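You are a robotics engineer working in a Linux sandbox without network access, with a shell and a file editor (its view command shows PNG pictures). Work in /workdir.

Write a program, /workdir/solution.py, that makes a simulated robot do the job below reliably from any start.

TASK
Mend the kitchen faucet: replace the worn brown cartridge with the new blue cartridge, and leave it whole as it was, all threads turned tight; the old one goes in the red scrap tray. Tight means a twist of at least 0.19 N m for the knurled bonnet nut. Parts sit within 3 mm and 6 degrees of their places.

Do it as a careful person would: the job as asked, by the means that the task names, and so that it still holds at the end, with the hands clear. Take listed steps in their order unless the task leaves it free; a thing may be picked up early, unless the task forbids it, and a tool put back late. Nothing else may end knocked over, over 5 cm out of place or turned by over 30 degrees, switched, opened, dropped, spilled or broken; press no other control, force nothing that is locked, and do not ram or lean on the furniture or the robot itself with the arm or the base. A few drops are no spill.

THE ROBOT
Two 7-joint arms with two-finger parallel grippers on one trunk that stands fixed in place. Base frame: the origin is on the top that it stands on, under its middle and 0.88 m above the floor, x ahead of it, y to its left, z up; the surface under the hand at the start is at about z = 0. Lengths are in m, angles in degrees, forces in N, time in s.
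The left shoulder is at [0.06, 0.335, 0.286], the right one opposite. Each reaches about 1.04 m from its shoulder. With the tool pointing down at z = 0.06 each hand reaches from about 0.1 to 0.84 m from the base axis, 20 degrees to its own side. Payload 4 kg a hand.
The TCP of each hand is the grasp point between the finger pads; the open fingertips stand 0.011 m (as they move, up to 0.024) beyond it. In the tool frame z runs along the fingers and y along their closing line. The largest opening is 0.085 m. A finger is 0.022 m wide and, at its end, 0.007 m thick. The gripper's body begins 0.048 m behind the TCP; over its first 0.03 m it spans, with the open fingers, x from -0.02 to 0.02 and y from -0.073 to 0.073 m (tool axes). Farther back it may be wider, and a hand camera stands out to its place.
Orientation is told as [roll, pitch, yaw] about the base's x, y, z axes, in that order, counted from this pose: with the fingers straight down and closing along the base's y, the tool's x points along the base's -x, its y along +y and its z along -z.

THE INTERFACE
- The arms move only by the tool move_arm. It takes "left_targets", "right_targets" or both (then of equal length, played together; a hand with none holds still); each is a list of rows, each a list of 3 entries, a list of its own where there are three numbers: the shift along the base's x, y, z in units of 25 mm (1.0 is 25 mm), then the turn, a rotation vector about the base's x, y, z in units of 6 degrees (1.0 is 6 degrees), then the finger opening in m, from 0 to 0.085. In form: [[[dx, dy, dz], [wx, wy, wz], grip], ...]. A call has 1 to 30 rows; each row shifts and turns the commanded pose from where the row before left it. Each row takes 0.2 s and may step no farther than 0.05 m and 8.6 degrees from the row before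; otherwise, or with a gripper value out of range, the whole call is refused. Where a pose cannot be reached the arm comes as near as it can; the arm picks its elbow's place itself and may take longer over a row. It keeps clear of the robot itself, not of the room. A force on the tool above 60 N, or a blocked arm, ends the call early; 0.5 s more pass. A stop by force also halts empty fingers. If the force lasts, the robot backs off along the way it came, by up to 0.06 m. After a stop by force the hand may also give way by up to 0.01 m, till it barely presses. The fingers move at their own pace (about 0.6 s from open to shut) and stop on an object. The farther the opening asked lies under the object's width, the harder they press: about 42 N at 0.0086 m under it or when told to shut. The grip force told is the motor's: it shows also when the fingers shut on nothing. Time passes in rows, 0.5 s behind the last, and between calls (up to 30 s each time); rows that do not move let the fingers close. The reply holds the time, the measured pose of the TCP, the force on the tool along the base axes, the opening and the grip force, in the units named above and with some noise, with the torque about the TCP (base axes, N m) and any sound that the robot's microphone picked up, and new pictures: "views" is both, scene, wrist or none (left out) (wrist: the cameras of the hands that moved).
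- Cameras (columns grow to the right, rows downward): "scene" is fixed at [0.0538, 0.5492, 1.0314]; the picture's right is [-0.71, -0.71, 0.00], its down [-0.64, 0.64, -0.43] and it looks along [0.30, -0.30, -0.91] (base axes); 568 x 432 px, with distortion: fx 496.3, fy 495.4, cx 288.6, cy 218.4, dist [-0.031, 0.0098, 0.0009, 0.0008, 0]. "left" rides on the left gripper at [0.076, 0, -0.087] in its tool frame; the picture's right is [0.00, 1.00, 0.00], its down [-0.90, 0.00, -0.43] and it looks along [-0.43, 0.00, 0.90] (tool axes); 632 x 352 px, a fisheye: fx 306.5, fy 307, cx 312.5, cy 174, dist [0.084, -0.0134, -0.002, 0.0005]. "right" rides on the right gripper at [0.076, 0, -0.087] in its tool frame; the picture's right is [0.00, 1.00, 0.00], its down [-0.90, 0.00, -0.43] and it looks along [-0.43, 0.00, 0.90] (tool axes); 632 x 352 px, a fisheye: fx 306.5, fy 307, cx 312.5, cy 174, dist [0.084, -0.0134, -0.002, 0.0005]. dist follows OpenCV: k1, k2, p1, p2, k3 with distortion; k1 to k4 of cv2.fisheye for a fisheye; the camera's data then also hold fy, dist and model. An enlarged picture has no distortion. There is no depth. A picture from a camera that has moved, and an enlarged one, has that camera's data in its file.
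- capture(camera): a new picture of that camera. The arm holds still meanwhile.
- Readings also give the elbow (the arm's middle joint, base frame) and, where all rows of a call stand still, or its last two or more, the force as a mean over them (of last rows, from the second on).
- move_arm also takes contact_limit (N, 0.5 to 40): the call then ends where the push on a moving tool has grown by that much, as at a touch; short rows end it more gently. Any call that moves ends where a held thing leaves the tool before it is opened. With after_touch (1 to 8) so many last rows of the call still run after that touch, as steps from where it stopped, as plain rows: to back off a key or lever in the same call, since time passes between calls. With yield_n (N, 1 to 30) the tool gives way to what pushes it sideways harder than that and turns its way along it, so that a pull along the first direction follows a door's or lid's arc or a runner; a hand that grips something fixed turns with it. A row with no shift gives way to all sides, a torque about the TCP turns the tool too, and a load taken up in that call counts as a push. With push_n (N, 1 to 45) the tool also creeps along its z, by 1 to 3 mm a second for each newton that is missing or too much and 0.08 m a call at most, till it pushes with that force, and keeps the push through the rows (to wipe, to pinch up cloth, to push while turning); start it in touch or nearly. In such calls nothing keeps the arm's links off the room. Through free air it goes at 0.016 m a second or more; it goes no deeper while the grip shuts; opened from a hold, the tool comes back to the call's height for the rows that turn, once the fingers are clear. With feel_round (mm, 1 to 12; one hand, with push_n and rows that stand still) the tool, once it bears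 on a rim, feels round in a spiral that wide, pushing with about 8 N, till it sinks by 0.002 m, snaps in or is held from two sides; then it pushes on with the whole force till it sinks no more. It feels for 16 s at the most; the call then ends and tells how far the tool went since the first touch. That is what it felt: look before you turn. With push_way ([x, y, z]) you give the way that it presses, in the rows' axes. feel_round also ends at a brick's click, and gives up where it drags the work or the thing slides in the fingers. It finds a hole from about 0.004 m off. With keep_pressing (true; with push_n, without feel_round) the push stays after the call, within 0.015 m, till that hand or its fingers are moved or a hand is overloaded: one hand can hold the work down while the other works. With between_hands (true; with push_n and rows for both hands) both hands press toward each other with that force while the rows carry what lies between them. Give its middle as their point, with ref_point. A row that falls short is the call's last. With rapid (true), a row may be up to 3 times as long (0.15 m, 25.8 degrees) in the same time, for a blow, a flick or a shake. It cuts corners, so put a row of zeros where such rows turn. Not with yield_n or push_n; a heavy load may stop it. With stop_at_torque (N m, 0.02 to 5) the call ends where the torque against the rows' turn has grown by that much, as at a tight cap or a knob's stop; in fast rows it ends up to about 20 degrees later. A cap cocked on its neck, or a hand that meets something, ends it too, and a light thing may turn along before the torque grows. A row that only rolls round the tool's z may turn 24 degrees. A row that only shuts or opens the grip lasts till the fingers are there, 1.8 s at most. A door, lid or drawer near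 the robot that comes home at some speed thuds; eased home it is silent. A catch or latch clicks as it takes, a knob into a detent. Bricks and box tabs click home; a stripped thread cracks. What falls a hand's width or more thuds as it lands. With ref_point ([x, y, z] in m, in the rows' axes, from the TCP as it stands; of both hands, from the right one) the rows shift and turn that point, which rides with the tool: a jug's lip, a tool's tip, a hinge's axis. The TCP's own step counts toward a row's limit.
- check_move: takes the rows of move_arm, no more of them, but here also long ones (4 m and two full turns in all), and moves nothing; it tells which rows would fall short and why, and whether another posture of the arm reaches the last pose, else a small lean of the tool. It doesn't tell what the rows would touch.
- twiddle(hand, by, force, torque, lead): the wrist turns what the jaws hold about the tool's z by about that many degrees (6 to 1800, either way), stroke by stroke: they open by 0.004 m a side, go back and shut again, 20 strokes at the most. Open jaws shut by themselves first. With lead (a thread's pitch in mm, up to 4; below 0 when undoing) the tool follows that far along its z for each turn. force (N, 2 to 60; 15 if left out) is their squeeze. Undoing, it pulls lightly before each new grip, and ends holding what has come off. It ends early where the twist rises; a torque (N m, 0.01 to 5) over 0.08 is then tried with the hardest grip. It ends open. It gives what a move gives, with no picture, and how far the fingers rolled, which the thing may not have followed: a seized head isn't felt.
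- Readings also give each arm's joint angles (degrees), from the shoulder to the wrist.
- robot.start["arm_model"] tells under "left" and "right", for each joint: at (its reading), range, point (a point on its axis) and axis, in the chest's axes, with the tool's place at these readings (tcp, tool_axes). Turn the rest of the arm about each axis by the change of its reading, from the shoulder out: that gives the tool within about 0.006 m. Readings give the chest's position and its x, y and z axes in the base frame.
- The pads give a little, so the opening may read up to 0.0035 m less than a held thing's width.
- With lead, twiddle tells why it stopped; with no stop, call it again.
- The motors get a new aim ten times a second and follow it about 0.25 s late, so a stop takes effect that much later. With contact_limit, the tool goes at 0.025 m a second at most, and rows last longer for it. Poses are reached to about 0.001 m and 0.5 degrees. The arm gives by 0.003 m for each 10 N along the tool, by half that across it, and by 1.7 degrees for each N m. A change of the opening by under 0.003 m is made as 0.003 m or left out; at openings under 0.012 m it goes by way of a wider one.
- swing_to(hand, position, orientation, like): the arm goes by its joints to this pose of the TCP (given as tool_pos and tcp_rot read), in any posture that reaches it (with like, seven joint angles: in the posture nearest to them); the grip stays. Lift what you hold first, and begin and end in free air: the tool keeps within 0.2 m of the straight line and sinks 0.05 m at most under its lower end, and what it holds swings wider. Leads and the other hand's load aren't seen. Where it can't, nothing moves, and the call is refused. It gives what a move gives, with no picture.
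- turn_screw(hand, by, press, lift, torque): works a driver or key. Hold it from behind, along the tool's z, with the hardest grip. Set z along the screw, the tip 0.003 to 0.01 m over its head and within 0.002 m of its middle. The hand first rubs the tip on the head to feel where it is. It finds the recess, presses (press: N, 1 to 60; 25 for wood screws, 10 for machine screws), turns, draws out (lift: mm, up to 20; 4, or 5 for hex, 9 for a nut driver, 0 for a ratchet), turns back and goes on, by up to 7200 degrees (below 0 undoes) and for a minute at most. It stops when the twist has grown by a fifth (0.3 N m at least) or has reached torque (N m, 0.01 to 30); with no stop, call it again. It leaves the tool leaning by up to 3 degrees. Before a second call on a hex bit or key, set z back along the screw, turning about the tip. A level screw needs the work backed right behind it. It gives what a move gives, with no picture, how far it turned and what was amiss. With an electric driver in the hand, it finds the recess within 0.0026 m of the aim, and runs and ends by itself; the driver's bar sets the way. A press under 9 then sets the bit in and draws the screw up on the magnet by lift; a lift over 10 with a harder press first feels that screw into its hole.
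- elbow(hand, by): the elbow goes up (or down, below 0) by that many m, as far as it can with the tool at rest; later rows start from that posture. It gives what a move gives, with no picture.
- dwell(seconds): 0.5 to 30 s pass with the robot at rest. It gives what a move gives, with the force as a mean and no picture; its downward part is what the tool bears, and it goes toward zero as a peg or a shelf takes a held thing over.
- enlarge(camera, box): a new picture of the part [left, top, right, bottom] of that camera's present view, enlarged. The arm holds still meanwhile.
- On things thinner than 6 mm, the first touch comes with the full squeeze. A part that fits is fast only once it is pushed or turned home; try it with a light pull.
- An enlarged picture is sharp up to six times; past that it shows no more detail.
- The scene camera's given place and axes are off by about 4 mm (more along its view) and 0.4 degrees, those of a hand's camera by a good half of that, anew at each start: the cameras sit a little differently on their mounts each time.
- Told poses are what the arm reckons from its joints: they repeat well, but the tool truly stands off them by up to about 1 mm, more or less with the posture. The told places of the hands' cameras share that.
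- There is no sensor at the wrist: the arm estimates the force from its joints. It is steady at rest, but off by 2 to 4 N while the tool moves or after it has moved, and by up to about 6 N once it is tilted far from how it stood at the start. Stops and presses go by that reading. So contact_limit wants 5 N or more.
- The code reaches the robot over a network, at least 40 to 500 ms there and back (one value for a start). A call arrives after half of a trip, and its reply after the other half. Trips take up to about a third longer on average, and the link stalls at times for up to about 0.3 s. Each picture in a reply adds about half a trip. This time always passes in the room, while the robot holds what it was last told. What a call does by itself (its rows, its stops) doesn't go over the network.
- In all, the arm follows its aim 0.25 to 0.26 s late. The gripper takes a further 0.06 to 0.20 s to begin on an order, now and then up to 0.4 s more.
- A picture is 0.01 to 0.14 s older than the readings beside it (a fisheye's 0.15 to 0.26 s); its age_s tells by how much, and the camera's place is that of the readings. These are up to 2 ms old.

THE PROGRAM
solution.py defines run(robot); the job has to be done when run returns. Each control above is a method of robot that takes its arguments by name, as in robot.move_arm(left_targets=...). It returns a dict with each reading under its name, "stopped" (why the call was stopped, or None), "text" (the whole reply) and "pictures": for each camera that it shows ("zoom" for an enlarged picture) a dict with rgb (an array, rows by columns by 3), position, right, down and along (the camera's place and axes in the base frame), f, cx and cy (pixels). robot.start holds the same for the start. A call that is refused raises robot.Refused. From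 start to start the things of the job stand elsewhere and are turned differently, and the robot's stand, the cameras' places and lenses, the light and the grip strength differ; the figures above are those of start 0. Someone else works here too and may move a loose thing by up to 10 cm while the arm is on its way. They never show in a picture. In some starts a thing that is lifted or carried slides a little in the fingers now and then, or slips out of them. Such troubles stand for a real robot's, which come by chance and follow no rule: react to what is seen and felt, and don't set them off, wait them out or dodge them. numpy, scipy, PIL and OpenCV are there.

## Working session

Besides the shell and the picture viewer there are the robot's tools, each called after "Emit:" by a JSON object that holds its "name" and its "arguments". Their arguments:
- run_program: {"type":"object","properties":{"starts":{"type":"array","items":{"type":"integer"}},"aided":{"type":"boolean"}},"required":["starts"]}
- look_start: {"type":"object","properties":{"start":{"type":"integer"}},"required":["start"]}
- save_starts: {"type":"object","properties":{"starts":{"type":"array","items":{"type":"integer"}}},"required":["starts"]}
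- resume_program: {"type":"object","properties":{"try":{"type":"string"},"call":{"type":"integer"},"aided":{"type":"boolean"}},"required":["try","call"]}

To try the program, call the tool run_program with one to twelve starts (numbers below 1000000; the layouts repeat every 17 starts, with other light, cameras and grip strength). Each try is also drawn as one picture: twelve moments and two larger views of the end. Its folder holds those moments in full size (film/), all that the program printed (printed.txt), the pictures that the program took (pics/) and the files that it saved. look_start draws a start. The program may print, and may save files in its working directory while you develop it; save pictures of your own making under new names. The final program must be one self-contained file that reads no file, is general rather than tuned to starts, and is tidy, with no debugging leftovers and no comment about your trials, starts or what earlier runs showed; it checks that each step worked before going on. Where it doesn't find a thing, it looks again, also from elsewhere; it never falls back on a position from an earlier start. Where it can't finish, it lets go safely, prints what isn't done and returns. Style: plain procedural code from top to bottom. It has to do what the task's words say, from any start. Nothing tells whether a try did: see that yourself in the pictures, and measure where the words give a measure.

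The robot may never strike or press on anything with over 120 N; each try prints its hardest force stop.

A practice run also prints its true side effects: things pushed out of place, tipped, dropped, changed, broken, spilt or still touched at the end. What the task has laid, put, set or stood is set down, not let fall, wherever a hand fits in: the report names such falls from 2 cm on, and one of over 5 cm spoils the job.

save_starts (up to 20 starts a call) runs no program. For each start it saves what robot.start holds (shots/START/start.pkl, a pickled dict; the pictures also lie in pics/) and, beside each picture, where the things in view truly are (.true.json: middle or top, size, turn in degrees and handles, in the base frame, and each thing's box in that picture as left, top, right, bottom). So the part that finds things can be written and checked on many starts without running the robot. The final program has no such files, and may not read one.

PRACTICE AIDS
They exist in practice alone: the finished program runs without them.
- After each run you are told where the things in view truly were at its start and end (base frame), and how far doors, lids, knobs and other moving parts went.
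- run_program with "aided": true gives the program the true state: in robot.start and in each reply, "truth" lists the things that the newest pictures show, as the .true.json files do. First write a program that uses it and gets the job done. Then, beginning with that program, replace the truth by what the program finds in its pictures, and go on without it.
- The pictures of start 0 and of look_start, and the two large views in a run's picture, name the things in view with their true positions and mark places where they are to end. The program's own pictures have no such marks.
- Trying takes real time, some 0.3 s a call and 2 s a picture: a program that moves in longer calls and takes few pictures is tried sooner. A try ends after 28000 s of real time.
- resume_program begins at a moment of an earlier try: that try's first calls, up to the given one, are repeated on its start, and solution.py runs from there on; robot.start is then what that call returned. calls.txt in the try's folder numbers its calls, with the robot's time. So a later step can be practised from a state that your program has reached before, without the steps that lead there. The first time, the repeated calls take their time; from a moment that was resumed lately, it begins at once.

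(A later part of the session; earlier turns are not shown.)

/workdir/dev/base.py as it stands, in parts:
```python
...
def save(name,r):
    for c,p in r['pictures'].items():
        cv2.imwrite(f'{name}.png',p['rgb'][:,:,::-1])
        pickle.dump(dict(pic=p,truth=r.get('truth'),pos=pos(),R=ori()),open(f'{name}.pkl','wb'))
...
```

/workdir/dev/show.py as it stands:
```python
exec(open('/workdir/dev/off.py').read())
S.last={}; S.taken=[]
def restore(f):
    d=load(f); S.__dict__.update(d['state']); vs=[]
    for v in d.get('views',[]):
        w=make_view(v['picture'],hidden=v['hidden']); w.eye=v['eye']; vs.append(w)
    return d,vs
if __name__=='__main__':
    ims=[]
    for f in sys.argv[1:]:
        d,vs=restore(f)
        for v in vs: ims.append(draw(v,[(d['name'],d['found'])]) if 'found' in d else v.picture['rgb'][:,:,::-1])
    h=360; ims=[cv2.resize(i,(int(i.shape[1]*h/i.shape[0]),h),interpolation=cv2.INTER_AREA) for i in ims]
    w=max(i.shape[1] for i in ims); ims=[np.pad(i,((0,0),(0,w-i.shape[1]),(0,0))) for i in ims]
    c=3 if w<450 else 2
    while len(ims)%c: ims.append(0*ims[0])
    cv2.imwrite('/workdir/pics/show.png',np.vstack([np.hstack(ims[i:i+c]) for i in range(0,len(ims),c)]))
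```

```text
truly, at the end (base frame, m): dome cover middle [0.387, 0.366, 0.112], turned -95.0 degrees; lever handle middle [0.353, 0.369, 0.156], turned -96.0 degrees; worn brown cartridge middle [0.351, 0.078, 0.057], turned -95.0 degrees; red scrap tray top [0.351, 0.077, 0.019], turned -95.0 degrees; faucet body middle [0.338, 0.369, 0.058], turned -95.0 degrees; faucet job board middle [0.376, 0.366, 0.015], turned -95.0 degrees; line laser middle [0.639, 0.221, 0.408], turned 175.0 degrees; faucet leaflet middle [0.625, 0.341, 0.133], turned -96.0 degrees; outlet tester middle [0.598, 0.094, 0.377], turned -95.0 degrees; red scrap tray middle [0.351, 0.077, 0.029], turned -95.0 degrees; sander switch middle [0.528, 0.024, 0.108], turned to -25.0 degrees (shut -25.0, open 25.0)
truly, parts that move: sander switch turns from -25 (shut) to 25 (open) degrees: -25 at the start, -25 to -25 on the way, -25 at the end; charged battery gauge button slides from 0 (shut) to 2 (open) mm: -0 at the start, -0 to -0 on the way, -0 at the end; sanding pad turns from 0 (shut) to 360 (open) degrees: -0 at the start, -0 to -0 on the way, -0 at the end; sander battery gauge button slides from 0 (shut) to 2 (open) mm: -0 at the start, -0 to -0 on the way, -0 at the end; flat battery gauge button slides from 0 (shut) to 2 (open) mm: -0 at the start, -0 to -0 on the way, -0 at the end; staple gun lever turns from 0 (shut) to 24 (open) degrees: -0 at the start, -0 to -0 on the way, -0 at the end
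The faucet is mended.

start 304: the program ran to its end; ended at 701 s after 352 calls; force stops 0; side effects: none; picture: runs/026_start304/film.png
truly, at the start (base frame, m): new blue cartridge middle [0.412, 0.372, 0.053], turned 118.0 degrees; dome cover middle [0.32, 0.385, 0.112], turned -91.0 degrees; lever handle middle [0.286, 0.386, 0.155], turned -91.0 degrees; red scrap tray top [0.307, 0.095, 0.019], turned -91.0 degrees; outlet tester middle [0.552, 0.131, 0.377], turned -91.0 degrees; tape measure middle [0.581, 0.001, 0.38], turned -111.0 degrees; voltage pen middle [0.583, 0.491, 0.37], turned 179.0 degrees; moisture meter middle [0.581, 0.591, 0.373], turned 179.0 degrees; sander switch middle [0.488, 0.056, 0.108], turned to -25.0 degrees (shut -25.0, open 25.0); laser measure middle [0.585, 0.391, 0.374], turned 179.0 degrees; moisture meter button middle [0.609, 0.591, 0.389], slid to -0.0 (shut 0.0, open 0.003); laser measure button middle [0.601, 0.391, 0.391], slid to -0.0 (shut 0.0, open 0.003); carpenters pencil middle [0.575, -0.109, 0.364], turned -178.0 degrees; voltage pen button middle [0.631, 0.49, 0.383], slid to -0.0 (shut 0.0, open 0.003); line laser middle [0.584, 0.261, 0.408], turned 179.0 degrees; stud finder middle [0.588, 0.711, 0.376], turned 179.0 degrees
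truly, at the end (base frame, m): dome cover middle [0.321, 0.385, 0.112], turned -90.0 degrees; lever handle middle [0.287, 0.386, 0.156], turned -91.0 degrees; worn brown cartridge middle [0.305, 0.096, 0.057], turned -90.0 degrees; red scrap tray top [0.307, 0.095, 0.019], turned -91.0 degrees; faucet body middle [0.272, 0.386, 0.058], turned -91.0 degrees; faucet job board middle [0.31, 0.385, 0.015], turned -91.0 degrees; laser measure middle [0.585, 0.391, 0.374], turned 179.0 degrees; laser measure button middle [0.601, 0.391, 0.391], slid to -0.0 (shut 0.0, open 0.003); voltage pen middle [0.583, 0.491, 0.37], turned 179.0 degrees; line laser middle [0.584, 0.261, 0.408], turned 179.0 degrees; faucet leaflet middle [0.559, 0.413, 0.133], turned -92.0 degrees; voltage pen button middle [0.631, 0.49, 0.383], slid to -0.0 (shut 0.0, open 0.003); line laser switch middle [0.594, 0.261, 0.463], turned to -25.0 degrees (shut -25.0, open 25.0); moisture meter middle [0.581, 0.591, 0.373], turned 179.0 degrees; outlet tester middle [0.552, 0.131, 0.377], turned -91.0 degrees; moisture meter button middle [0.609, 0.591, 0.389], slid to -0.0 (shut 0.0, open 0.003)
truly, parts that move: sander switch turns from -25 (shut) to 25 (open) degrees: -25 at the start, -25 to -25 on the way, -25 at the end; moisture meter button slides from 0 (shut) to 3 (open) mm: -0 at the start, -0 to -0 on the way, -0 at the end; laser measure button slides from 0 (shut) to 3 (open) mm: -0 at the start, -0 to -0 on the way, -0 at the end; voltage pen button slides from 0 (shut) to 3 (open) mm: -0 at the start, -0 to -0 on the way, -0 at the end; stud finder button slides from 0 (shut) to 3 (open) mm: -0 at the start, -0 to -0 on the way, -0 at the end; sanding pad turns from 0 (shut) to 360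 (open) degrees: -0 at the start, -0 to -0 on the way, -0 at the end; flat battery gauge button slides from 0 (shut) to 2 (open) mm: -0 at the start, -0 to -0 on the way, -0 at the end; sander battery gauge button slides from 0 (shut) to 2 (open) mm: -0 at the start, -0 to -0 on the way, -0 at the end
The faucet is mended.

start 305: the program ran to its end; ended at 699 s after 364 calls; force stops 0; side effects: none; picture: runs/026_start305/film.png
truly, at the start (base frame, m): new blue cartridge middle [0.437, -0.377, 0.053], turned -29.0 degrees; dome cover middle [0.358, -0.193, 0.112], turned -81.0 degrees; lever handle middle [0.325, -0.198, 0.155], turned -81.0 degrees; red scrap tray top [0.393, -0.481, 0.019], turned -81.0 degrees; moisture meter middle [0.582, 0.053, 0.373], turned -171.0 degrees; voltage pen middle [0.6, -0.045, 0.37], turned -171.0 degrees; voltage pen button middle [0.647, -0.038, 0.383], slid to -0.0 (shut 0.0, open 0.003); laser measure middle [0.619, -0.143, 0.374], turned -171.0 degrees; stud finder middle [0.569, 0.173, 0.376], turned -171.0 degrees; laser measure button middle [0.634, -0.141, 0.391], slid to -0.0 (shut 0.0, open 0.003); outlet tester middle [0.629, -0.405, 0.377], turned -81.0 degrees; line laser middle [0.639, -0.272, 0.408], turned -171.0 degrees; faucet leaflet middle [0.593, -0.114, 0.133], turned -80.0 degrees; sander switch middle [0.578, -0.489, 0.108], turned to -25.0 degrees (shut -25.0, open 25.0); red scrap tray middle [0.393, -0.481, 0.029], turned -81.0 degrees; faucet body middle [0.311, -0.2, 0.058], turned -81.0 degrees
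truly, at the end (base frame, m): new blue cartridge middle [0.357, -0.193, 0.117], turned -80.0 degrees; dome cover middle [0.359, -0.192, 0.112], turned -81.0 degrees; lever handle middle [0.325, -0.198, 0.156], turned -80.0 degrees; worn brown cartridge middle [0.395, -0.481, 0.057], turned -81.0 degrees; red scrap tray top [0.394, -0.481, 0.019], turned -81.0 degrees; faucet body middle [0.311, -0.2, 0.058], turned -81.0 degrees; faucet job board middle [0.348, -0.194, 0.015], turned -81.0 degrees; laser measure middle [0.619, -0.143, 0.374], turned -171.0 degrees; laser measure button middle [0.634, -0.141, 0.391], slid to -0.0 (shut 0.0, open 0.003); voltage pen middle [0.6, -0.045, 0.37], turned -171.0 degrees; line laser middle [0.639, -0.272, 0.408], turned -171.0 degrees; spares drawer middle [0.542, 0.38, 0.307], slid to 0.0 (shut 0.0, open 0.133); faucet leaflet middle [0.593, -0.114, 0.133], turned -80.0 degrees; moisture meter middle [0.582, 0.053, 0.373], turned -171.0 degrees; outlet tester middle [0.629, -0.405, 0.377], turned -81.0 degrees; red scrap tray middle [0.394, -0.481, 0.029], turned -81.0 degrees
truly, parts that move: voltage pen button slides from 0 (shut) to 3 (open) mm: -0 at the start, -0 to -0 on the way, -0 at the end; laser measure button slides from 0 (shut) to 3 (open) mm: -0 at the start, -0 to -0 on the way, -0 at the end; sander switch turns from -25 (shut) to 25 (open) degrees: -25 at the start, -25 to -25 on the way, -25 at the end; spares drawer slides from 0 (shut) to 133 (open) mm: 0 at the start, 0 to 0 on the way, 0 at the end; sanding pad turns from 0 (shut) to 360 (open) degrees: -0 at the start, -0 to -0 on the way, -0 at the end; sander battery gauge button slides from 0 (shut) to 2 (open) mm: -0 at the start, -0 to -0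 on the way, -0 at the end
The faucet is mended.

start 306: the program ran to its end; ended at 770 s after 411 calls; force stops 0; side effects: none; picture: runs/026_start306/film.png
truly, at the start (base frame, m): new blue cartridge middle [0.199, 0.274, 0.053], turned -76.0 degrees; dome cover middle [0.318, 0.413, 0.112], turned -91.0 degrees; lever handle middle [0.285, 0.414, 0.155], turned -91.0 degrees; red scrap tray top [0.304, 0.123, 0.019], turned -91.0 degrees; laser measure middle [0.583, 0.417, 0.374], turned 179.0 degrees; voltage pen middle [0.582, 0.517, 0.37], turned 179.0 degrees; laser measure button middle [0.599, 0.417, 0.391], slid to -0.0 (shut 0.0, open 0.003); outlet tester middle [0.549, 0.157, 0.377], turned -91.0 degrees; moisture meter middle [0.581, 0.617, 0.373], turned 179.0 degrees; carpenters pencil middle [0.571, -0.083, 0.364], turned -178.0 degrees; line laser middle [0.581, 0.287, 0.408], turned 179.0 degrees; sander switch middle [0.484, 0.083, 0.108], turned to -25.0 degrees (shut -25.0, open 25.0); faucet leaflet middle [0.555, 0.427, 0.133], turned -92.0 degrees; line laser switch middle [0.591, 0.287, 0.463], turned to -25.0 degrees (shut -25.0, open 25.0); stud finder middle [0.588, 0.737, 0.376], turned 179.0 degrees; orbital sander middle [0.528, 0.068, 0.078], turned 89.0 degrees
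truly, at the end (base frame, m): dome cover middle [0.319, 0.413, 0.112], turned -91.0 degrees; lever handle middle [0.285, 0.413, 0.156], turned -90.0 degrees; worn brown cartridge middle [0.305, 0.122, 0.057], turned -91.0 degrees; red scrap tray top [0.304, 0.123, 0.019], turned -91.0 degrees; faucet body middle [0.27, 0.414, 0.058], turned -91.0 degrees; faucet job board middle [0.308, 0.413, 0.015], turned -91.0 degrees; laser measure middle [0.583, 0.417, 0.374], turned 179.0 degrees; laser measure button middle [0.599, 0.417, 0.391], slid to -0.0 (shut 0.0, open 0.003); voltage pen middle [0.582, 0.517, 0.37], turned 179.0 degrees; line laser middle [0.581, 0.287, 0.408], turned 179.0 degrees; faucet leaflet middle [0.555, 0.427, 0.133], turned -92.0 degrees; line laser switch middle [0.591, 0.287, 0.463], turned to -25.0 degrees (shut -25.0, open 25.0); outlet tester middle [0.549, 0.157, 0.377], turned -91.0 degrees; red scrap tray middle [0.304, 0.123, 0.029], turned -91.0 degrees; sander switch middle [0.484, 0.083, 0.108], turned to -25.0 degrees (shut -25.0, open 25.0)
truly, parts that move: laser measure button slides from 0 (shut) to 3 (open) mm: -0 at the start, -0 to -0 on the way, -0 at the end; sander switch turns from -25 (shut) to 25 (open) degrees: -25 at the start, -25 to -25 on the way, -25 at the end; line laser switch turns from -25 (shut) to 25 (open) degrees: -25 at the start, -25 to -25 on the way, -25 at the end; charged battery gauge button slides from 0 (shut) to 2 (open) mm: -0 at the start, -0 to -0 on the way, -0 at the end; flat battery gauge button slides from 0 (shut) to 2 (open) mm: -0 at the start, -0 to -0 on the way, -0 at the end; sanding pad turns from 0 (shut) to 360 (open) degrees: -0 at the start, -0 to -0 on the way, -0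 at the end; sander battery gauge button slides from 0 (shut) to 2 (open) mm: -0 at the start, -0 to -0 on the way, -0 at the end; staple gun lever turns from 0 (shut) to 24 (open) degrees: -0 at the start, -0 to -0 on the way, -0 at the end
The faucet is mended.

start 307: the program ran to its end; ended at 707 s after 347 calls; force stops 0; side effects: none; picture: runs/026_start307/film.png
truly, at the start (base frame, m): new blue cartridge middle [0.367, 0.197, 0.053], turned 170.0 degrees; dome cover middle [0.344, 0.333, 0.112], turned -93.0 degrees; lever handle middle [0.31, 0.335, 0.155], turned -93.0 degrees; red scrap tray top [0.317, 0.044, 0.019], turned -93.0 degrees; outlet tester middle [0.564, 0.068, 0.377], turned -93.0 degrees; voltage pen middle [0.612, 0.426, 0.37], turned 177.0 degrees; moisture meter middle [0.615, 0.526, 0.373], turned 177.0 degrees; laser measure middle [0.609, 0.326, 0.374], turned 177.0 degrees; laser measure button middle [0.625, 0.325, 0.391], slid to -0.0 (shut 0.0, open 0.003); voltage pen button middle [0.66, 0.423, 0.383], slid to -0.0 (shut 0.0, open 0.003); tape measure middle [0.586, -0.064, 0.38], turned -113.0 degrees; sander switch middle [0.496, -0.004, 0.108], turned to -25.0 degrees (shut -25.0, open 25.0); line laser middle [0.601, 0.196, 0.408], turned 177.0 degrees; stud finder middle [0.627, 0.645, 0.376], turned 177.0 degrees; stud finder button middle [0.642, 0.644, 0.395], slid to -0.0 (shut 0.0, open 0.003); line laser switch middle [0.611, 0.195, 0.463], turned to -25.0 degrees (shut -25.0, open 25.0)
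truly, at the end (base frame, m): dome cover middle [0.344, 0.333, 0.112], turned -93.0 degrees; lever handle middle [0.311, 0.336, 0.156], turned -94.0 degrees; worn brown cartridge middle [0.315, 0.041, 0.057], turned -93.0 degrees; red scrap tray top [0.317, 0.044, 0.019], turned -93.0 degrees; faucet body middle [0.296, 0.336, 0.058], turned -93.0 degrees; faucet job board middle [0.334, 0.334, 0.015], turned -93.0 degrees; laser measure middle [0.609, 0.326, 0.374], turned 177.0 degrees; laser measure button middle [0.625, 0.325, 0.391], slid to -0.0 (shut 0.0, open 0.003); voltage pen middle [0.612, 0.426, 0.37], turned 177.0 degrees; line laser middle [0.601, 0.196, 0.408], turned 177.0 degrees; faucet leaflet middle [0.585, 0.326, 0.133], turned -92.0 degrees; voltage pen button middle [0.66, 0.423, 0.383], slid to -0.0 (shut 0.0, open 0.003); line laser switch middle [0.611, 0.195, 0.463], turned to -25.0 degrees (shut -25.0, open 25.0); moisture meter middle [0.615, 0.526, 0.373], turned 177.0 degrees; outlet tester middle [0.564, 0.068, 0.377], turned -93.0 degrees; red scrap tray middle [0.317, 0.044, 0.029], turned -93.0 degrees
truly, parts that move: laser measure button slides from 0 (shut) to 3 (open) mm: -0 at the start, -0 to -0 on the way, -0 at the end; voltage pen button slides from 0 (shut) to 3 (open) mm: -0 at the start, -0 to -0 on the way, -0 at the end; sander switch turns from -25 (shut) to 25 (open) degrees: -25 at the start, -25 to -25 on the way, -25 at the end; stud finder button slides from 0 (shut) to 3 (open) mm: -0 at the start, -0 to -0 on the way, -0 at the end; line laser switch turns from -25 (shut) to 25 (open) degrees: -25 at the start, -25 to -25 on the way, -25 at the end; charged battery gauge button slides from 0 (shut) to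 2 (open) mm: -0 at the start, -0 to -0 on the way, -0 at the end; flat battery gauge button slides from 0 (shut) to 2 (open) mm: -0 at the start, -0 to -0 on the way, -0 at the end; spares drawer slides from 0 (shut) to 133 (open) mm: 0 at the start, 0 to 0 on the way, 0 at the end
The faucet is mended.

start 308: the program ran to its end; ended at 669 s after 344 calls; force stops 0; side effects: none; picture: runs/026_start308/film.png
truly, at the start (base frame, m): new blue cartridge middle [0.403, 0.186, 0.053], turned 49.0 degrees; dome cover middle [0.363, 0.348, 0.112], turned -97.0 degrees; lever handle middle [0.329, 0.352, 0.155], turned -97.0 degrees; red scrap tray top [0.319, 0.061, 0.019], turned -97.0 degrees; outlet tester middle [0.567, 0.07, 0.377], turned -97.0 degrees; moisture meter middle [0.644, 0.525, 0.373], turned 173.0 degrees; voltage pen middle [0.636, 0.425, 0.37], turned 173.0 degrees; moisture meter button middle [0.672, 0.521, 0.389], slid to -0.0 (shut 0.0, open 0.003); tape measure middle [0.582, -0.062, 0.38], turned -117.0 degrees; laser measure middle [0.627, 0.325, 0.374], turned 173.0 degrees; laser measure button middle [0.643, 0.323, 0.391], slid to -0.0 (shut 0.0, open 0.003); stud finder middle [0.664, 0.643, 0.376], turned 173.0 degrees; line laser middle [0.612, 0.196, 0.408], turned 173.0 degrees; stud finder button middle [0.679, 0.641, 0.395], slid to -0.0 (shut 0.0, open 0.003); sander switch middle [0.495, 0.003, 0.108], turned to -25.0 degrees (shut -25.0, open 25.0); line laser switch middle [0.622, 0.195, 0.463], turned to -25.0 degrees (shut -25.0, open 25.0)
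truly, at the end (base frame, m): dome cover middle [0.363, 0.347, 0.112], turned -97.0 degrees; lever handle middle [0.33, 0.352, 0.156], turned -97.0 degrees; worn brown cartridge middle [0.32, 0.061, 0.057], turned -97.0 degrees; red scrap tray top [0.319, 0.061, 0.019], turned -97.0 degrees; faucet body middle [0.315, 0.353, 0.058], turned -97.0 degrees; faucet job board middle [0.353, 0.349, 0.015], turned -97.0 degrees; laser measure middle [0.627, 0.325, 0.374], turned 173.0 degrees; line laser middle [0.612, 0.196, 0.408], turned 173.0 degrees; faucet leaflet middle [0.609, 0.343, 0.133], turned -97.0 degrees; outlet tester middle [0.567, 0.07, 0.377], turned -97.0 degrees; red scrap tray middle [0.319, 0.061, 0.029], turned -97.0 degrees; sander switch middle [0.495, 0.003, 0.108], turned to -25.0 degrees (shut -25.0, open 25.0); carpenters pencil middle [0.564, -0.171, 0.364], turned 176.0 degrees
truly, parts that move: moisture meter button slides from 0 (shut) to 3 (open) mm: -0 at the start, -0 to -0 on the way, -0 at the end; laser measure button slides from 0 (shut) to 3 (open) mm: -0 at the start, -0 to -0 on the way, -0 at the end; stud finder button slides from 0 (shut) to 3 (open) mm: -0 at the start, -0 to -0 on the way, -0 at the end; sander switch turns from -25 (shut) to 25 (open) degrees: -25 at the start, -25 to -25 on the way, -25 at the end; line laser switch turns from -25 (shut) to 25 (open) degrees: -25 at the start, -25 to -25 on the way, -25 at the end; sander battery gauge button slides from 0 (shut) to 2 (open) mm: -0 at the start, -0 to -0 on the way, -0 at the end; sanding pad turns from 0 (shut) to 360 (open) degrees: -0 at the start, -0 to -0 on the way, -0 at the end; staple gun lever turns from 0 (shut) to 24 (open) degrees: -0 at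 the start, -0 to -0 on the way, -0 at the end
The faucet is mended.

start 309: the program ran to its end; ended at 717 s after 387 calls; force stops 0; side effects: none; picture: runs/026_start309/film.png
truly, at the start (base frame, m): new blue cartridge middle [0.424, -0.281, 0.053], turned -164.0 degrees; dome cover middle [0.33, -0.219, 0.112], turned -83.0 degrees; lever handle middle [0.297, -0.223, 0.155], turned -83.0 degrees; red scrap tray top [0.353, -0.508, 0.019], turned -83.0 degrees; moisture meter middle [0.564, 0.018, 0.373], turned -173.0 degrees; voltage pen middle [0.579, -0.081, 0.37], turned -173.0 degrees; outlet tester middle [0.592, -0.442, 0.377], turned -83.0 degrees; stud finder middle [0.556, 0.137, 0.376], turned -173.0 degrees; stud finder button middle [0.571, 0.139, 0.395], slid to -0.0 (shut 0.0, open 0.003); voltage pen button middle [0.626, -0.076, 0.383], slid to -0.0 (shut 0.0, open 0.003); laser measure middle [0.593, -0.181, 0.374], turned -173.0 degrees; laser measure button middle [0.608, -0.179, 0.391], slid to -0.0 (shut 0.0, open 0.003); line laser middle [0.607, -0.31, 0.408], turned -173.0 degrees; carpenters pencil middle [0.645, -0.678, 0.364], turned -170.0 degrees; sander switch middle [0.538, -0.524, 0.108], turned to -25.0 degrees (shut -25.0, open 25.0); faucet leaflet middle [0.57, -0.135, 0.133], turned -84.0 degrees
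truly, at the end (base frame, m): new blue cartridge middle [0.329, -0.219, 0.117], turned -84.0 degrees; dome cover middle [0.331, -0.218, 0.112], turned -83.0 degrees; lever handle middle [0.297, -0.223, 0.156], turned -83.0 degrees; worn brown cartridge middle [0.354, -0.51, 0.057], turned -82.0 degrees; red scrap tray top [0.353, -0.508, 0.019], turned -83.0 degrees; faucet body middle [0.283, -0.224, 0.058], turned -84.0 degrees; brads drawer middle [0.523, 0.476, 0.307], slid to -0.0 (shut 0.0, open 0.133); faucet job board middle [0.32, -0.22, 0.015], turned -83.0 degrees; laser measure middle [0.593, -0.181, 0.374], turned -173.0 degrees; wedges drawer middle [0.538, 0.346, 0.385], slid to 0.0 (shut 0.0, open 0.133); laser measure button middle [0.608, -0.179, 0.391], slid to -0.0 (shut 0.0, open 0.003); voltage pen middle [0.579, -0.081, 0.37], turned -173.0 degrees; line laser middle [0.607, -0.31, 0.408], turned -173.0 degrees; spares drawer middle [0.538, 0.346, 0.307], slid to 0.0 (shut 0.0, open 0.133); faucet leaflet middle [0.57, -0.135, 0.133], turned -84.0 degrees; outlet tester middle [0.592, -0.442, 0.377], turned -83.0 degrees
truly, parts that move: stud finder button slides from 0 (shut) to 3 (open) mm: -0 at the start, -0 to -0 on the way, -0 at the end; voltage pen button slides from 0 (shut) to 3 (open) mm: -0 at the start, -0 to -0 on the way, -0 at the end; laser measure button slides from 0 (shut) to 3 (open) mm: -0 at the start, -0 to -0 on the way, -0 at the end; sander switch turns from -25 (shut) to 25 (open) degrees: -25 at the start, -25 to -25 on the way, -25 at the end; brads drawer slides from 0 (shut) to 133 (open) mm: -0 at the start, -0 to -0 on the way, -0 at the end; wedges drawer slides from 0 (shut) to 133 (open) mm: 0 at the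 start, 0 to 0 on the way, 0 at the end; spares drawer slides from 0 (shut) to 133 (open) mm: 0 at the start, 0 to 0 on the way, 0 at the end; charged battery gauge button slides from 0 (shut) to 2 (open) mm: -0 at the start, -0 to -0 on the way, -0 at the end
The faucet is mended.

start 310: the program ran to its end; ended at 737 s after 396 calls; force stops 0; side effects: none; picture: runs/026_start310/film.png
truly, at the start (base frame, m): new blue cartridge middle [0.443, -0.314, 0.053], turned 94.0 degrees; dome cover middle [0.378, -0.173, 0.112], turned -79.0 degrees; lever handle middle [0.345, -0.179, 0.155], turned -79.0 degrees; red scrap tray top [0.422, -0.46, 0.019], turned -79.0 degrees; voltage pen middle [0.616, -0.018, 0.37], turned -169.0 degrees; moisture meter middle [0.595, 0.079, 0.373], turned -169.0 degrees; laser measure middle [0.637, -0.116, 0.374], turned -169.0 degrees; laser measure button middle [0.653, -0.113, 0.391], slid to -0.0 (shut 0.0, open 0.003); stud finder middle [0.578, 0.198, 0.376], turned -169.0 degrees; outlet tester middle [0.656, -0.377, 0.377], turned -79.0 degrees; stud finder button middle [0.593, 0.201, 0.395], slid to -0.0 (shut 0.0, open 0.003); tape measure middle [0.709, -0.499, 0.38], turned -99.0 degrees; line laser middle [0.661, -0.244, 0.408], turned -169.0 degrees; faucet leaflet middle [0.608, -0.074, 0.133], turned -80.0 degrees; sander switch middle [0.607, -0.463, 0.108], turned to -25.0 degrees (shut -25.0, open 25.0); red scrap tray middle [0.422, -0.46, 0.029], turned -79.0 degrees
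truly, at the end (base frame, m): new blue cartridge middle [0.377, -0.173, 0.117], turned -79.0 degrees; dome cover middle [0.379, -0.172, 0.112], turned -80.0 degrees; lever handle middle [0.346, -0.18, 0.156], turned -77.0 degrees; worn brown cartridge middle [0.417, -0.462, 0.057], turned -79.0 degrees; red scrap tray top [0.422, -0.46, 0.019], turned -79.0 degrees; faucet body middle [0.331, -0.181, 0.058], turned -79.0 degrees; faucet job board middle [0.369, -0.175, 0.015], turned -79.0 degrees; laser measure middle [0.637, -0.116, 0.374], turned -169.0 degrees; laser measure button middle [0.653, -0.113, 0.391], slid to -0.0 (shut 0.0, open 0.003); voltage pen middle [0.616, -0.018, 0.37], turned -169.0 degrees; line laser middle [0.661, -0.244, 0.408], turned -169.0 degrees; spares drawer middle [0.545, 0.405, 0.307], slid to 0.0 (shut 0.0, open 0.133); faucet leaflet middle [0.608, -0.074, 0.133], turned -80.0 degrees; voltage pen button middle [0.663, -0.009, 0.383], slid to -0.0 (shut 0.0, open 0.003); moisture meter middle [0.595, 0.079, 0.373], turned -169.0 degrees; outlet tester middle [0.656, -0.377, 0.377], turned -79.0 degrees
truly, parts that move: laser measure button slides from 0 (shut) to 3 (open) mm: -0 at the start, -0 to -0 on the way, -0 at the end; stud finder button slides from 0 (shut) to 3 (open) mm: -0 at the start, -0 to -0 on the way, -0 at the end; sander switch turns from -25 (shut) to 25 (open) degrees: -25 at the start, -25 to -25 on the way, -25 at the end; spares drawer slides from 0 (shut) to 133 (open) mm: 0 at the start, 0 to 0 on the way, 0 at the end; staple gun lever turns from 0 (shut) to 24 (open) degrees: -0 at the start, -0 to -0 on the way, -0 at the end; sanding pad turns from 0 (shut) to 360 (open) degrees: -0 at the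 start, -0 to -0 on the way, -0 at the end; sander battery gauge button slides from 0 (shut) to 2 (open) mm: -0 at the start, -0 to -0 on the way, -0 at the end; flat battery gauge button slides from 0 (shut) to 2 (open) mm: -0 at the start, -0 to -0 on the way, -0 at the end
The faucet is mended.

start 311: the program ran to its end; ended at 900 s after 279 calls; force stops 0; side effects: none; picture: runs/026_start311/film.png
truly, at the start (base frame, m): new blue cartridge middle [0.278, 0.399, 0.053], turned -148.0 degrees; dome cover middle [0.216, 0.537, 0.112], turned -76.0 degrees; lever handle middle [0.184, 0.528, 0.155], turned -76.0 degrees; red scrap tray top [0.278, 0.253, 0.019], turned -76.0 degrees; line laser middle [0.503, 0.484, 0.408], turned -166.0 degrees; line laser switch middle [0.513, 0.487, 0.463], turned to -25.0 degrees (shut -25.0, open 25.0); outlet tester middle [0.506, 0.351, 0.377], turned -76.0 degrees; laser measure middle [0.471, 0.61, 0.374], turned -166.0 degrees; laser measure button middle [0.486, 0.614, 0.391], slid to -0.0 (shut 0.0, open 0.003); carpenters pencil middle [0.59, 0.124, 0.364], turned -163.0 degrees; staple gun lever middle [0.598, 0.07, 0.134], turned to -0.0 degrees (shut 0.0, open 24.0); tape measure middle [0.568, 0.232, 0.38], turned -96.0 degrees; filled panel middle [0.299, 0.03, 0.01], turned -73.0 degrees; voltage pen middle [0.444, 0.706, 0.37], turned -166.0 degrees; staple gun middle [0.573, 0.059, 0.058], turned -156.0 degrees; sander switch middle [0.463, 0.262, 0.108], turned to -25.0 degrees (shut -25.0, open 25.0)
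truly, at the end (base frame, m): new blue cartridge middle [0.278, 0.399, 0.053], turned -148.0 degrees; pressure ring middle [0.216, 0.537, 0.123], turned -76.0 degrees; dome cover middle [0.215, 0.537, 0.112], turned -76.0 degrees; lever handle middle [0.184, 0.528, 0.129], turned -77.0 degrees; worn brown cartridge middle [0.215, 0.537, 0.117], turned -76.0 degrees; red scrap tray top [0.278, 0.253, 0.019], turned -76.0 degrees; faucet body middle [0.169, 0.525, 0.058], turned -76.0 degrees; faucet job board middle [0.206, 0.534, 0.015], turned -76.0 degrees; laser measure middle [0.471, 0.61, 0.374], turned -166.0 degrees; laser measure button middle [0.486, 0.614, 0.391], slid to -0.0 (shut 0.0, open 0.003); voltage pen middle [0.444, 0.706, 0.37], turned -166.0 degrees; line laser middle [0.503, 0.484, 0.408], turned -166.0 degrees; faucet leaflet middle [0.443, 0.649, 0.133], turned -76.0 degrees; voltage pen button middle [0.49, 0.718, 0.383], slid to -0.0 (shut 0.0, open 0.003); line laser switch middle [0.513, 0.487, 0.463], turned to -25.0 degrees (shut -25.0, open 25.0); moisture meter middle [0.416, 0.803, 0.373], turned -166.0 degrees
truly, parts that move: line laser switch turns from -25 (shut) to 25 (open) degrees: -25 at the start, -25 to -25 on the way, -25 at the end; laser measure button slides from 0 (shut) to 3 (open) mm: -0 at the start, -0 to -0 on the way, -0 at the end; staple gun lever turns from 0 (shut) to 24 (open) degrees: -0 at the start, -0 to -0 on the way, -0 at the end; sander switch turns from -25 (shut) to 25 (open) degrees: -25 at the start, -25 to -25 on the way, -25 at the end; voltage pen button slides from 0 (shut) to 3 (open) mm: -0 at the start, -0 to -0 on the way, -0 at the end; moisture meter button slides from 0 (shut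) to 3 (open) mm: -0 at the start, -0 to -0 on the way, -0 at the end; sanding pad turns from 0 (shut) to 360 (open) degrees: -0 at the start, -0 to -0 on the way, -0 at the end; sander battery gauge button slides from 0 (shut) to 2 (open) mm: -0 at the start, -0 to -0 on the way, -0 at the end
Trying anew: the lever slipped out of the fingers.
Stopped: the lever is nowhere to be seen. Not done: take off the lever, take off the dome cover, take off the bonnet nut, take off the pressure ring, scrap the worn cartridge, fit the new cartridge, fit the pressure ring, fit the bonnet nut, fit the dome cover, fit the lever, see that the worn cartridge is still in the tray.
```

View /workdir/runs/026_start311/film.png

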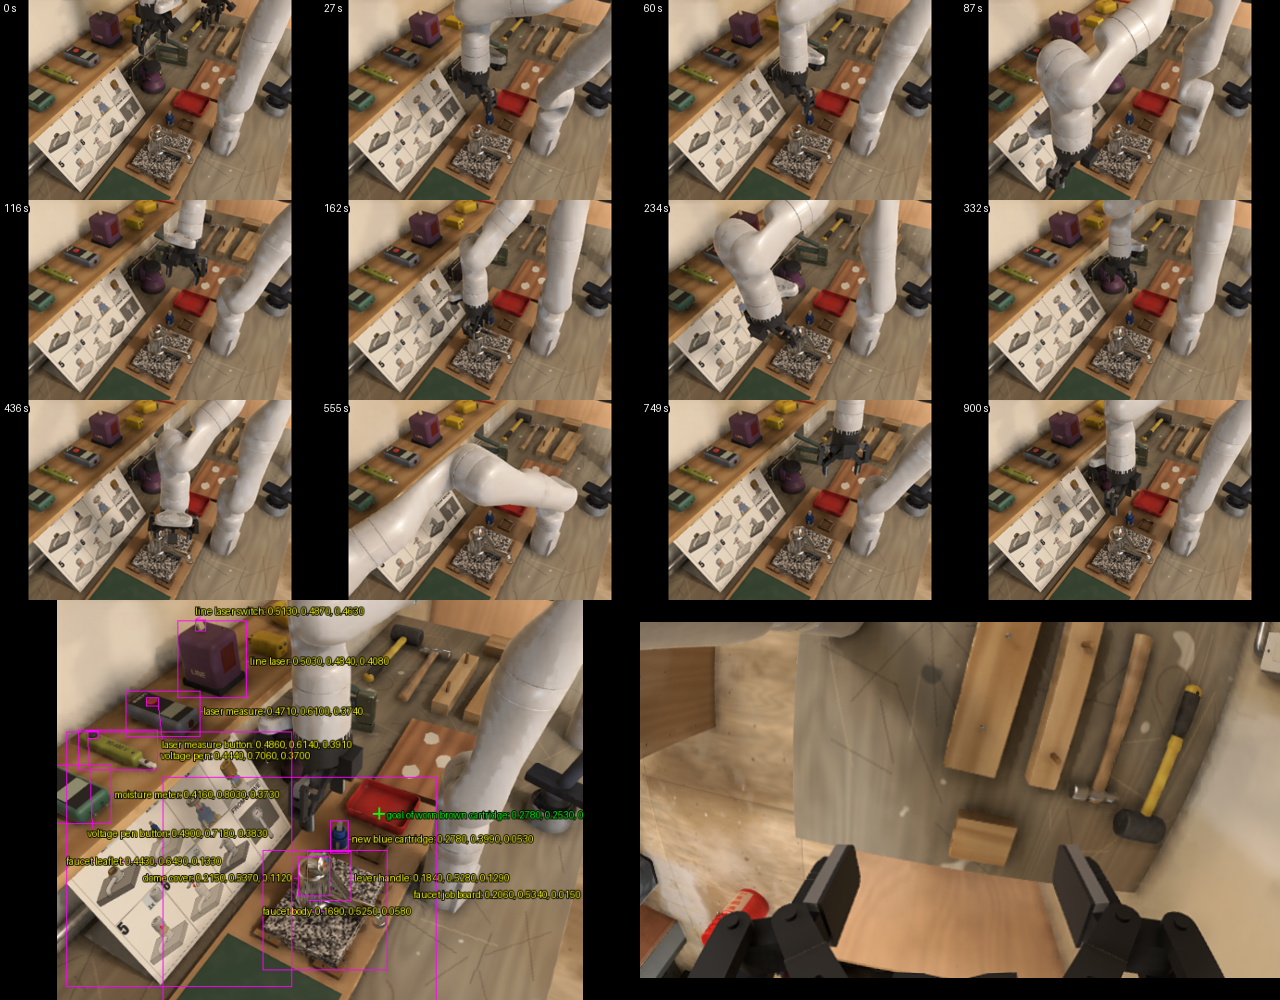

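```bash
cd /workdir/runs/026_start311 && ls; sed -n 45,85p calls.txt | cut -c1-260; ls pics | head -80
```

```text
calls.txt
film
film.png
pics
printed.txt
solution.py
45 107.5 s move_arm
46 108.8 s move_arm
47 109.1 s capture
48 116.0 s move_arm
49 116.3 s capture
50 117.5 s move_arm
51 124.6 s move_arm
52 125.8 s move_arm
53 127.1 s move_arm
54 127.4 s enlarge
55 132.6 s move_arm
56 132.9 s enlarge
57 138.1 s move_arm
58 138.4 s enlarge
59 152.3 s move_arm
60 157.4 s move_arm
61 157.7 s enlarge
62 159.2 s move_arm
63 162.2 s move_arm
64 162.4 s enlarge
65 164.3 s move_arm
66 167.2 s move_arm
67 170.0 s move_arm
68 173.6 s move_arm
69 174.9 s move_arm
70 175.2 s enlarge
71 176.4 s move_arm
72 179.9 s move_arm
73 180.2 s enlarge
74 185.4 s move_arm
75 185.6 s enlarge
76 188.6 s move_arm
77 190.6 s move_arm
78 190.8 s enlarge
79 206.2 s move_arm
80 209.4 s move_arm
81 211.2 s move_arm
82 212.7 s move_arm
83 214.1 s move_arm
84 214.3 s capture
85 218.7 s move_arm
000_left.json
000_left.png
000_right.json
000_right.png
000_scene.json
000_scene.png
011_left.json
011_left.png
015_zoom.json
015_zoom.png
018_zoom.json
018_zoom.png
021_zoom.json
021_zoom.png
023_zoom.json
023_zoom.png
026_zoom.json
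026_zoom.png
029_zoom.json
029_zoom.png
031_zoom.json
031_zoom.png
034_zoom.json
034_zoom.png
036_zoom.json
036_zoom.png
044_left.json
044_left.png
047_left.json
047_left.png
052_left.json
052_left.png
063_left.json
063_left.png
066_left.json
066_left.png
072_zoom.json
072_zoom.png
075_zoom.json
075_zoom.png
077_zoom.json
077_zoom.png
081_zoom.json
081_zoom.png
085_zoom.json
085_zoom.png
092_zoom.json
092_zoom.png
095_zoom.json
095_zoom.png
098_zoom.json
098_zoom.png
101_zoom.json
101_zoom.png
108_left.json
108_left.png
114_left.json
114_left.png
116_left.json
116_left.png
121_left.json
121_left.png
124_left.json
124_left.png
127_zoom.json
127_zoom.png
129_zoom.json
129_zoom.png
132_zoom.json
132_zoom.png
137_zoom.json
137_zoom.png
144_zoom.json
144_zoom.png
147_zoom.json
147_zoom.png
151_zoom.json
151_zoom.png
153_zoom.json
153_zoom.png
```

```bash
cd /workdir/runs/026_start311 && python3 -c "
from PIL import Image
ims=[Image.open(f'pics/{n}_zoom.png').resize((500,500)) for n in ('081','085','092','095','098','101')]
o=Image.new('RGB',(1500,1000))
for i,m in enumerate(ims): o.paste(m,((i%3)*500,(i//3)*500))
o.save('/tmp/a.png')
"; ls film; cat pics/095_zoom.json; cat ../../dev/t13.py
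```

```text
00_0s.png
01_27s.png
02_60s.png
03_87s.png
04_116s.png
05_162s.png
06_234s.png
07_332s.png
08_436s.png
09_555s.png
10_749s.png
11_900s.png
{"position": [0.3158, 0.5626, 0.3729], "right": [0.2472, -0.969, 0.0002], "down": [-0.8747, -0.2231, 0.4303], "along": [-0.4169, -0.1065, -0.9027], "f": 736.4, "cx": 314.4, "cy": 318.6, "age_s": 0.178}__name__='x'; exec(open('/workdir/dev/show.py').read())
for f in sys.argv[1:]:
    try: d,vs=restore(f)
    except Exception as e: continue
    t=time.time(); n=d['name']; T,m=identify(n,d['point'],vs); tr=d['truth'].get(NAMES[n]); e='--'
    if tr:
        P=apply(T,PARTS[n].skin); c=apply(T,(PARTS[n].skin.max(0)+PARTS[n].skin.min(0))/2); C=np.array(tr['centre'])*1000
        e='%s d%.0f t%.0f/%.0f off%.0f'%('OK ' if norm(c-C)<5 and abs(tilt(T)-tr.get('tilt',0))<8 else 'bad',norm(c-C),tilt(T),tr.get('tilt',0),norm((C-d['point'])[:2]))
    print(f.split('/')[-2][:3]+f.split('/')[-2][9:],f.split('/')[-1][1:4],n,'%.2f>%.2f'%(d['mark'],m),e,'%.0fs'%(time.time()-t),flush=True)
```

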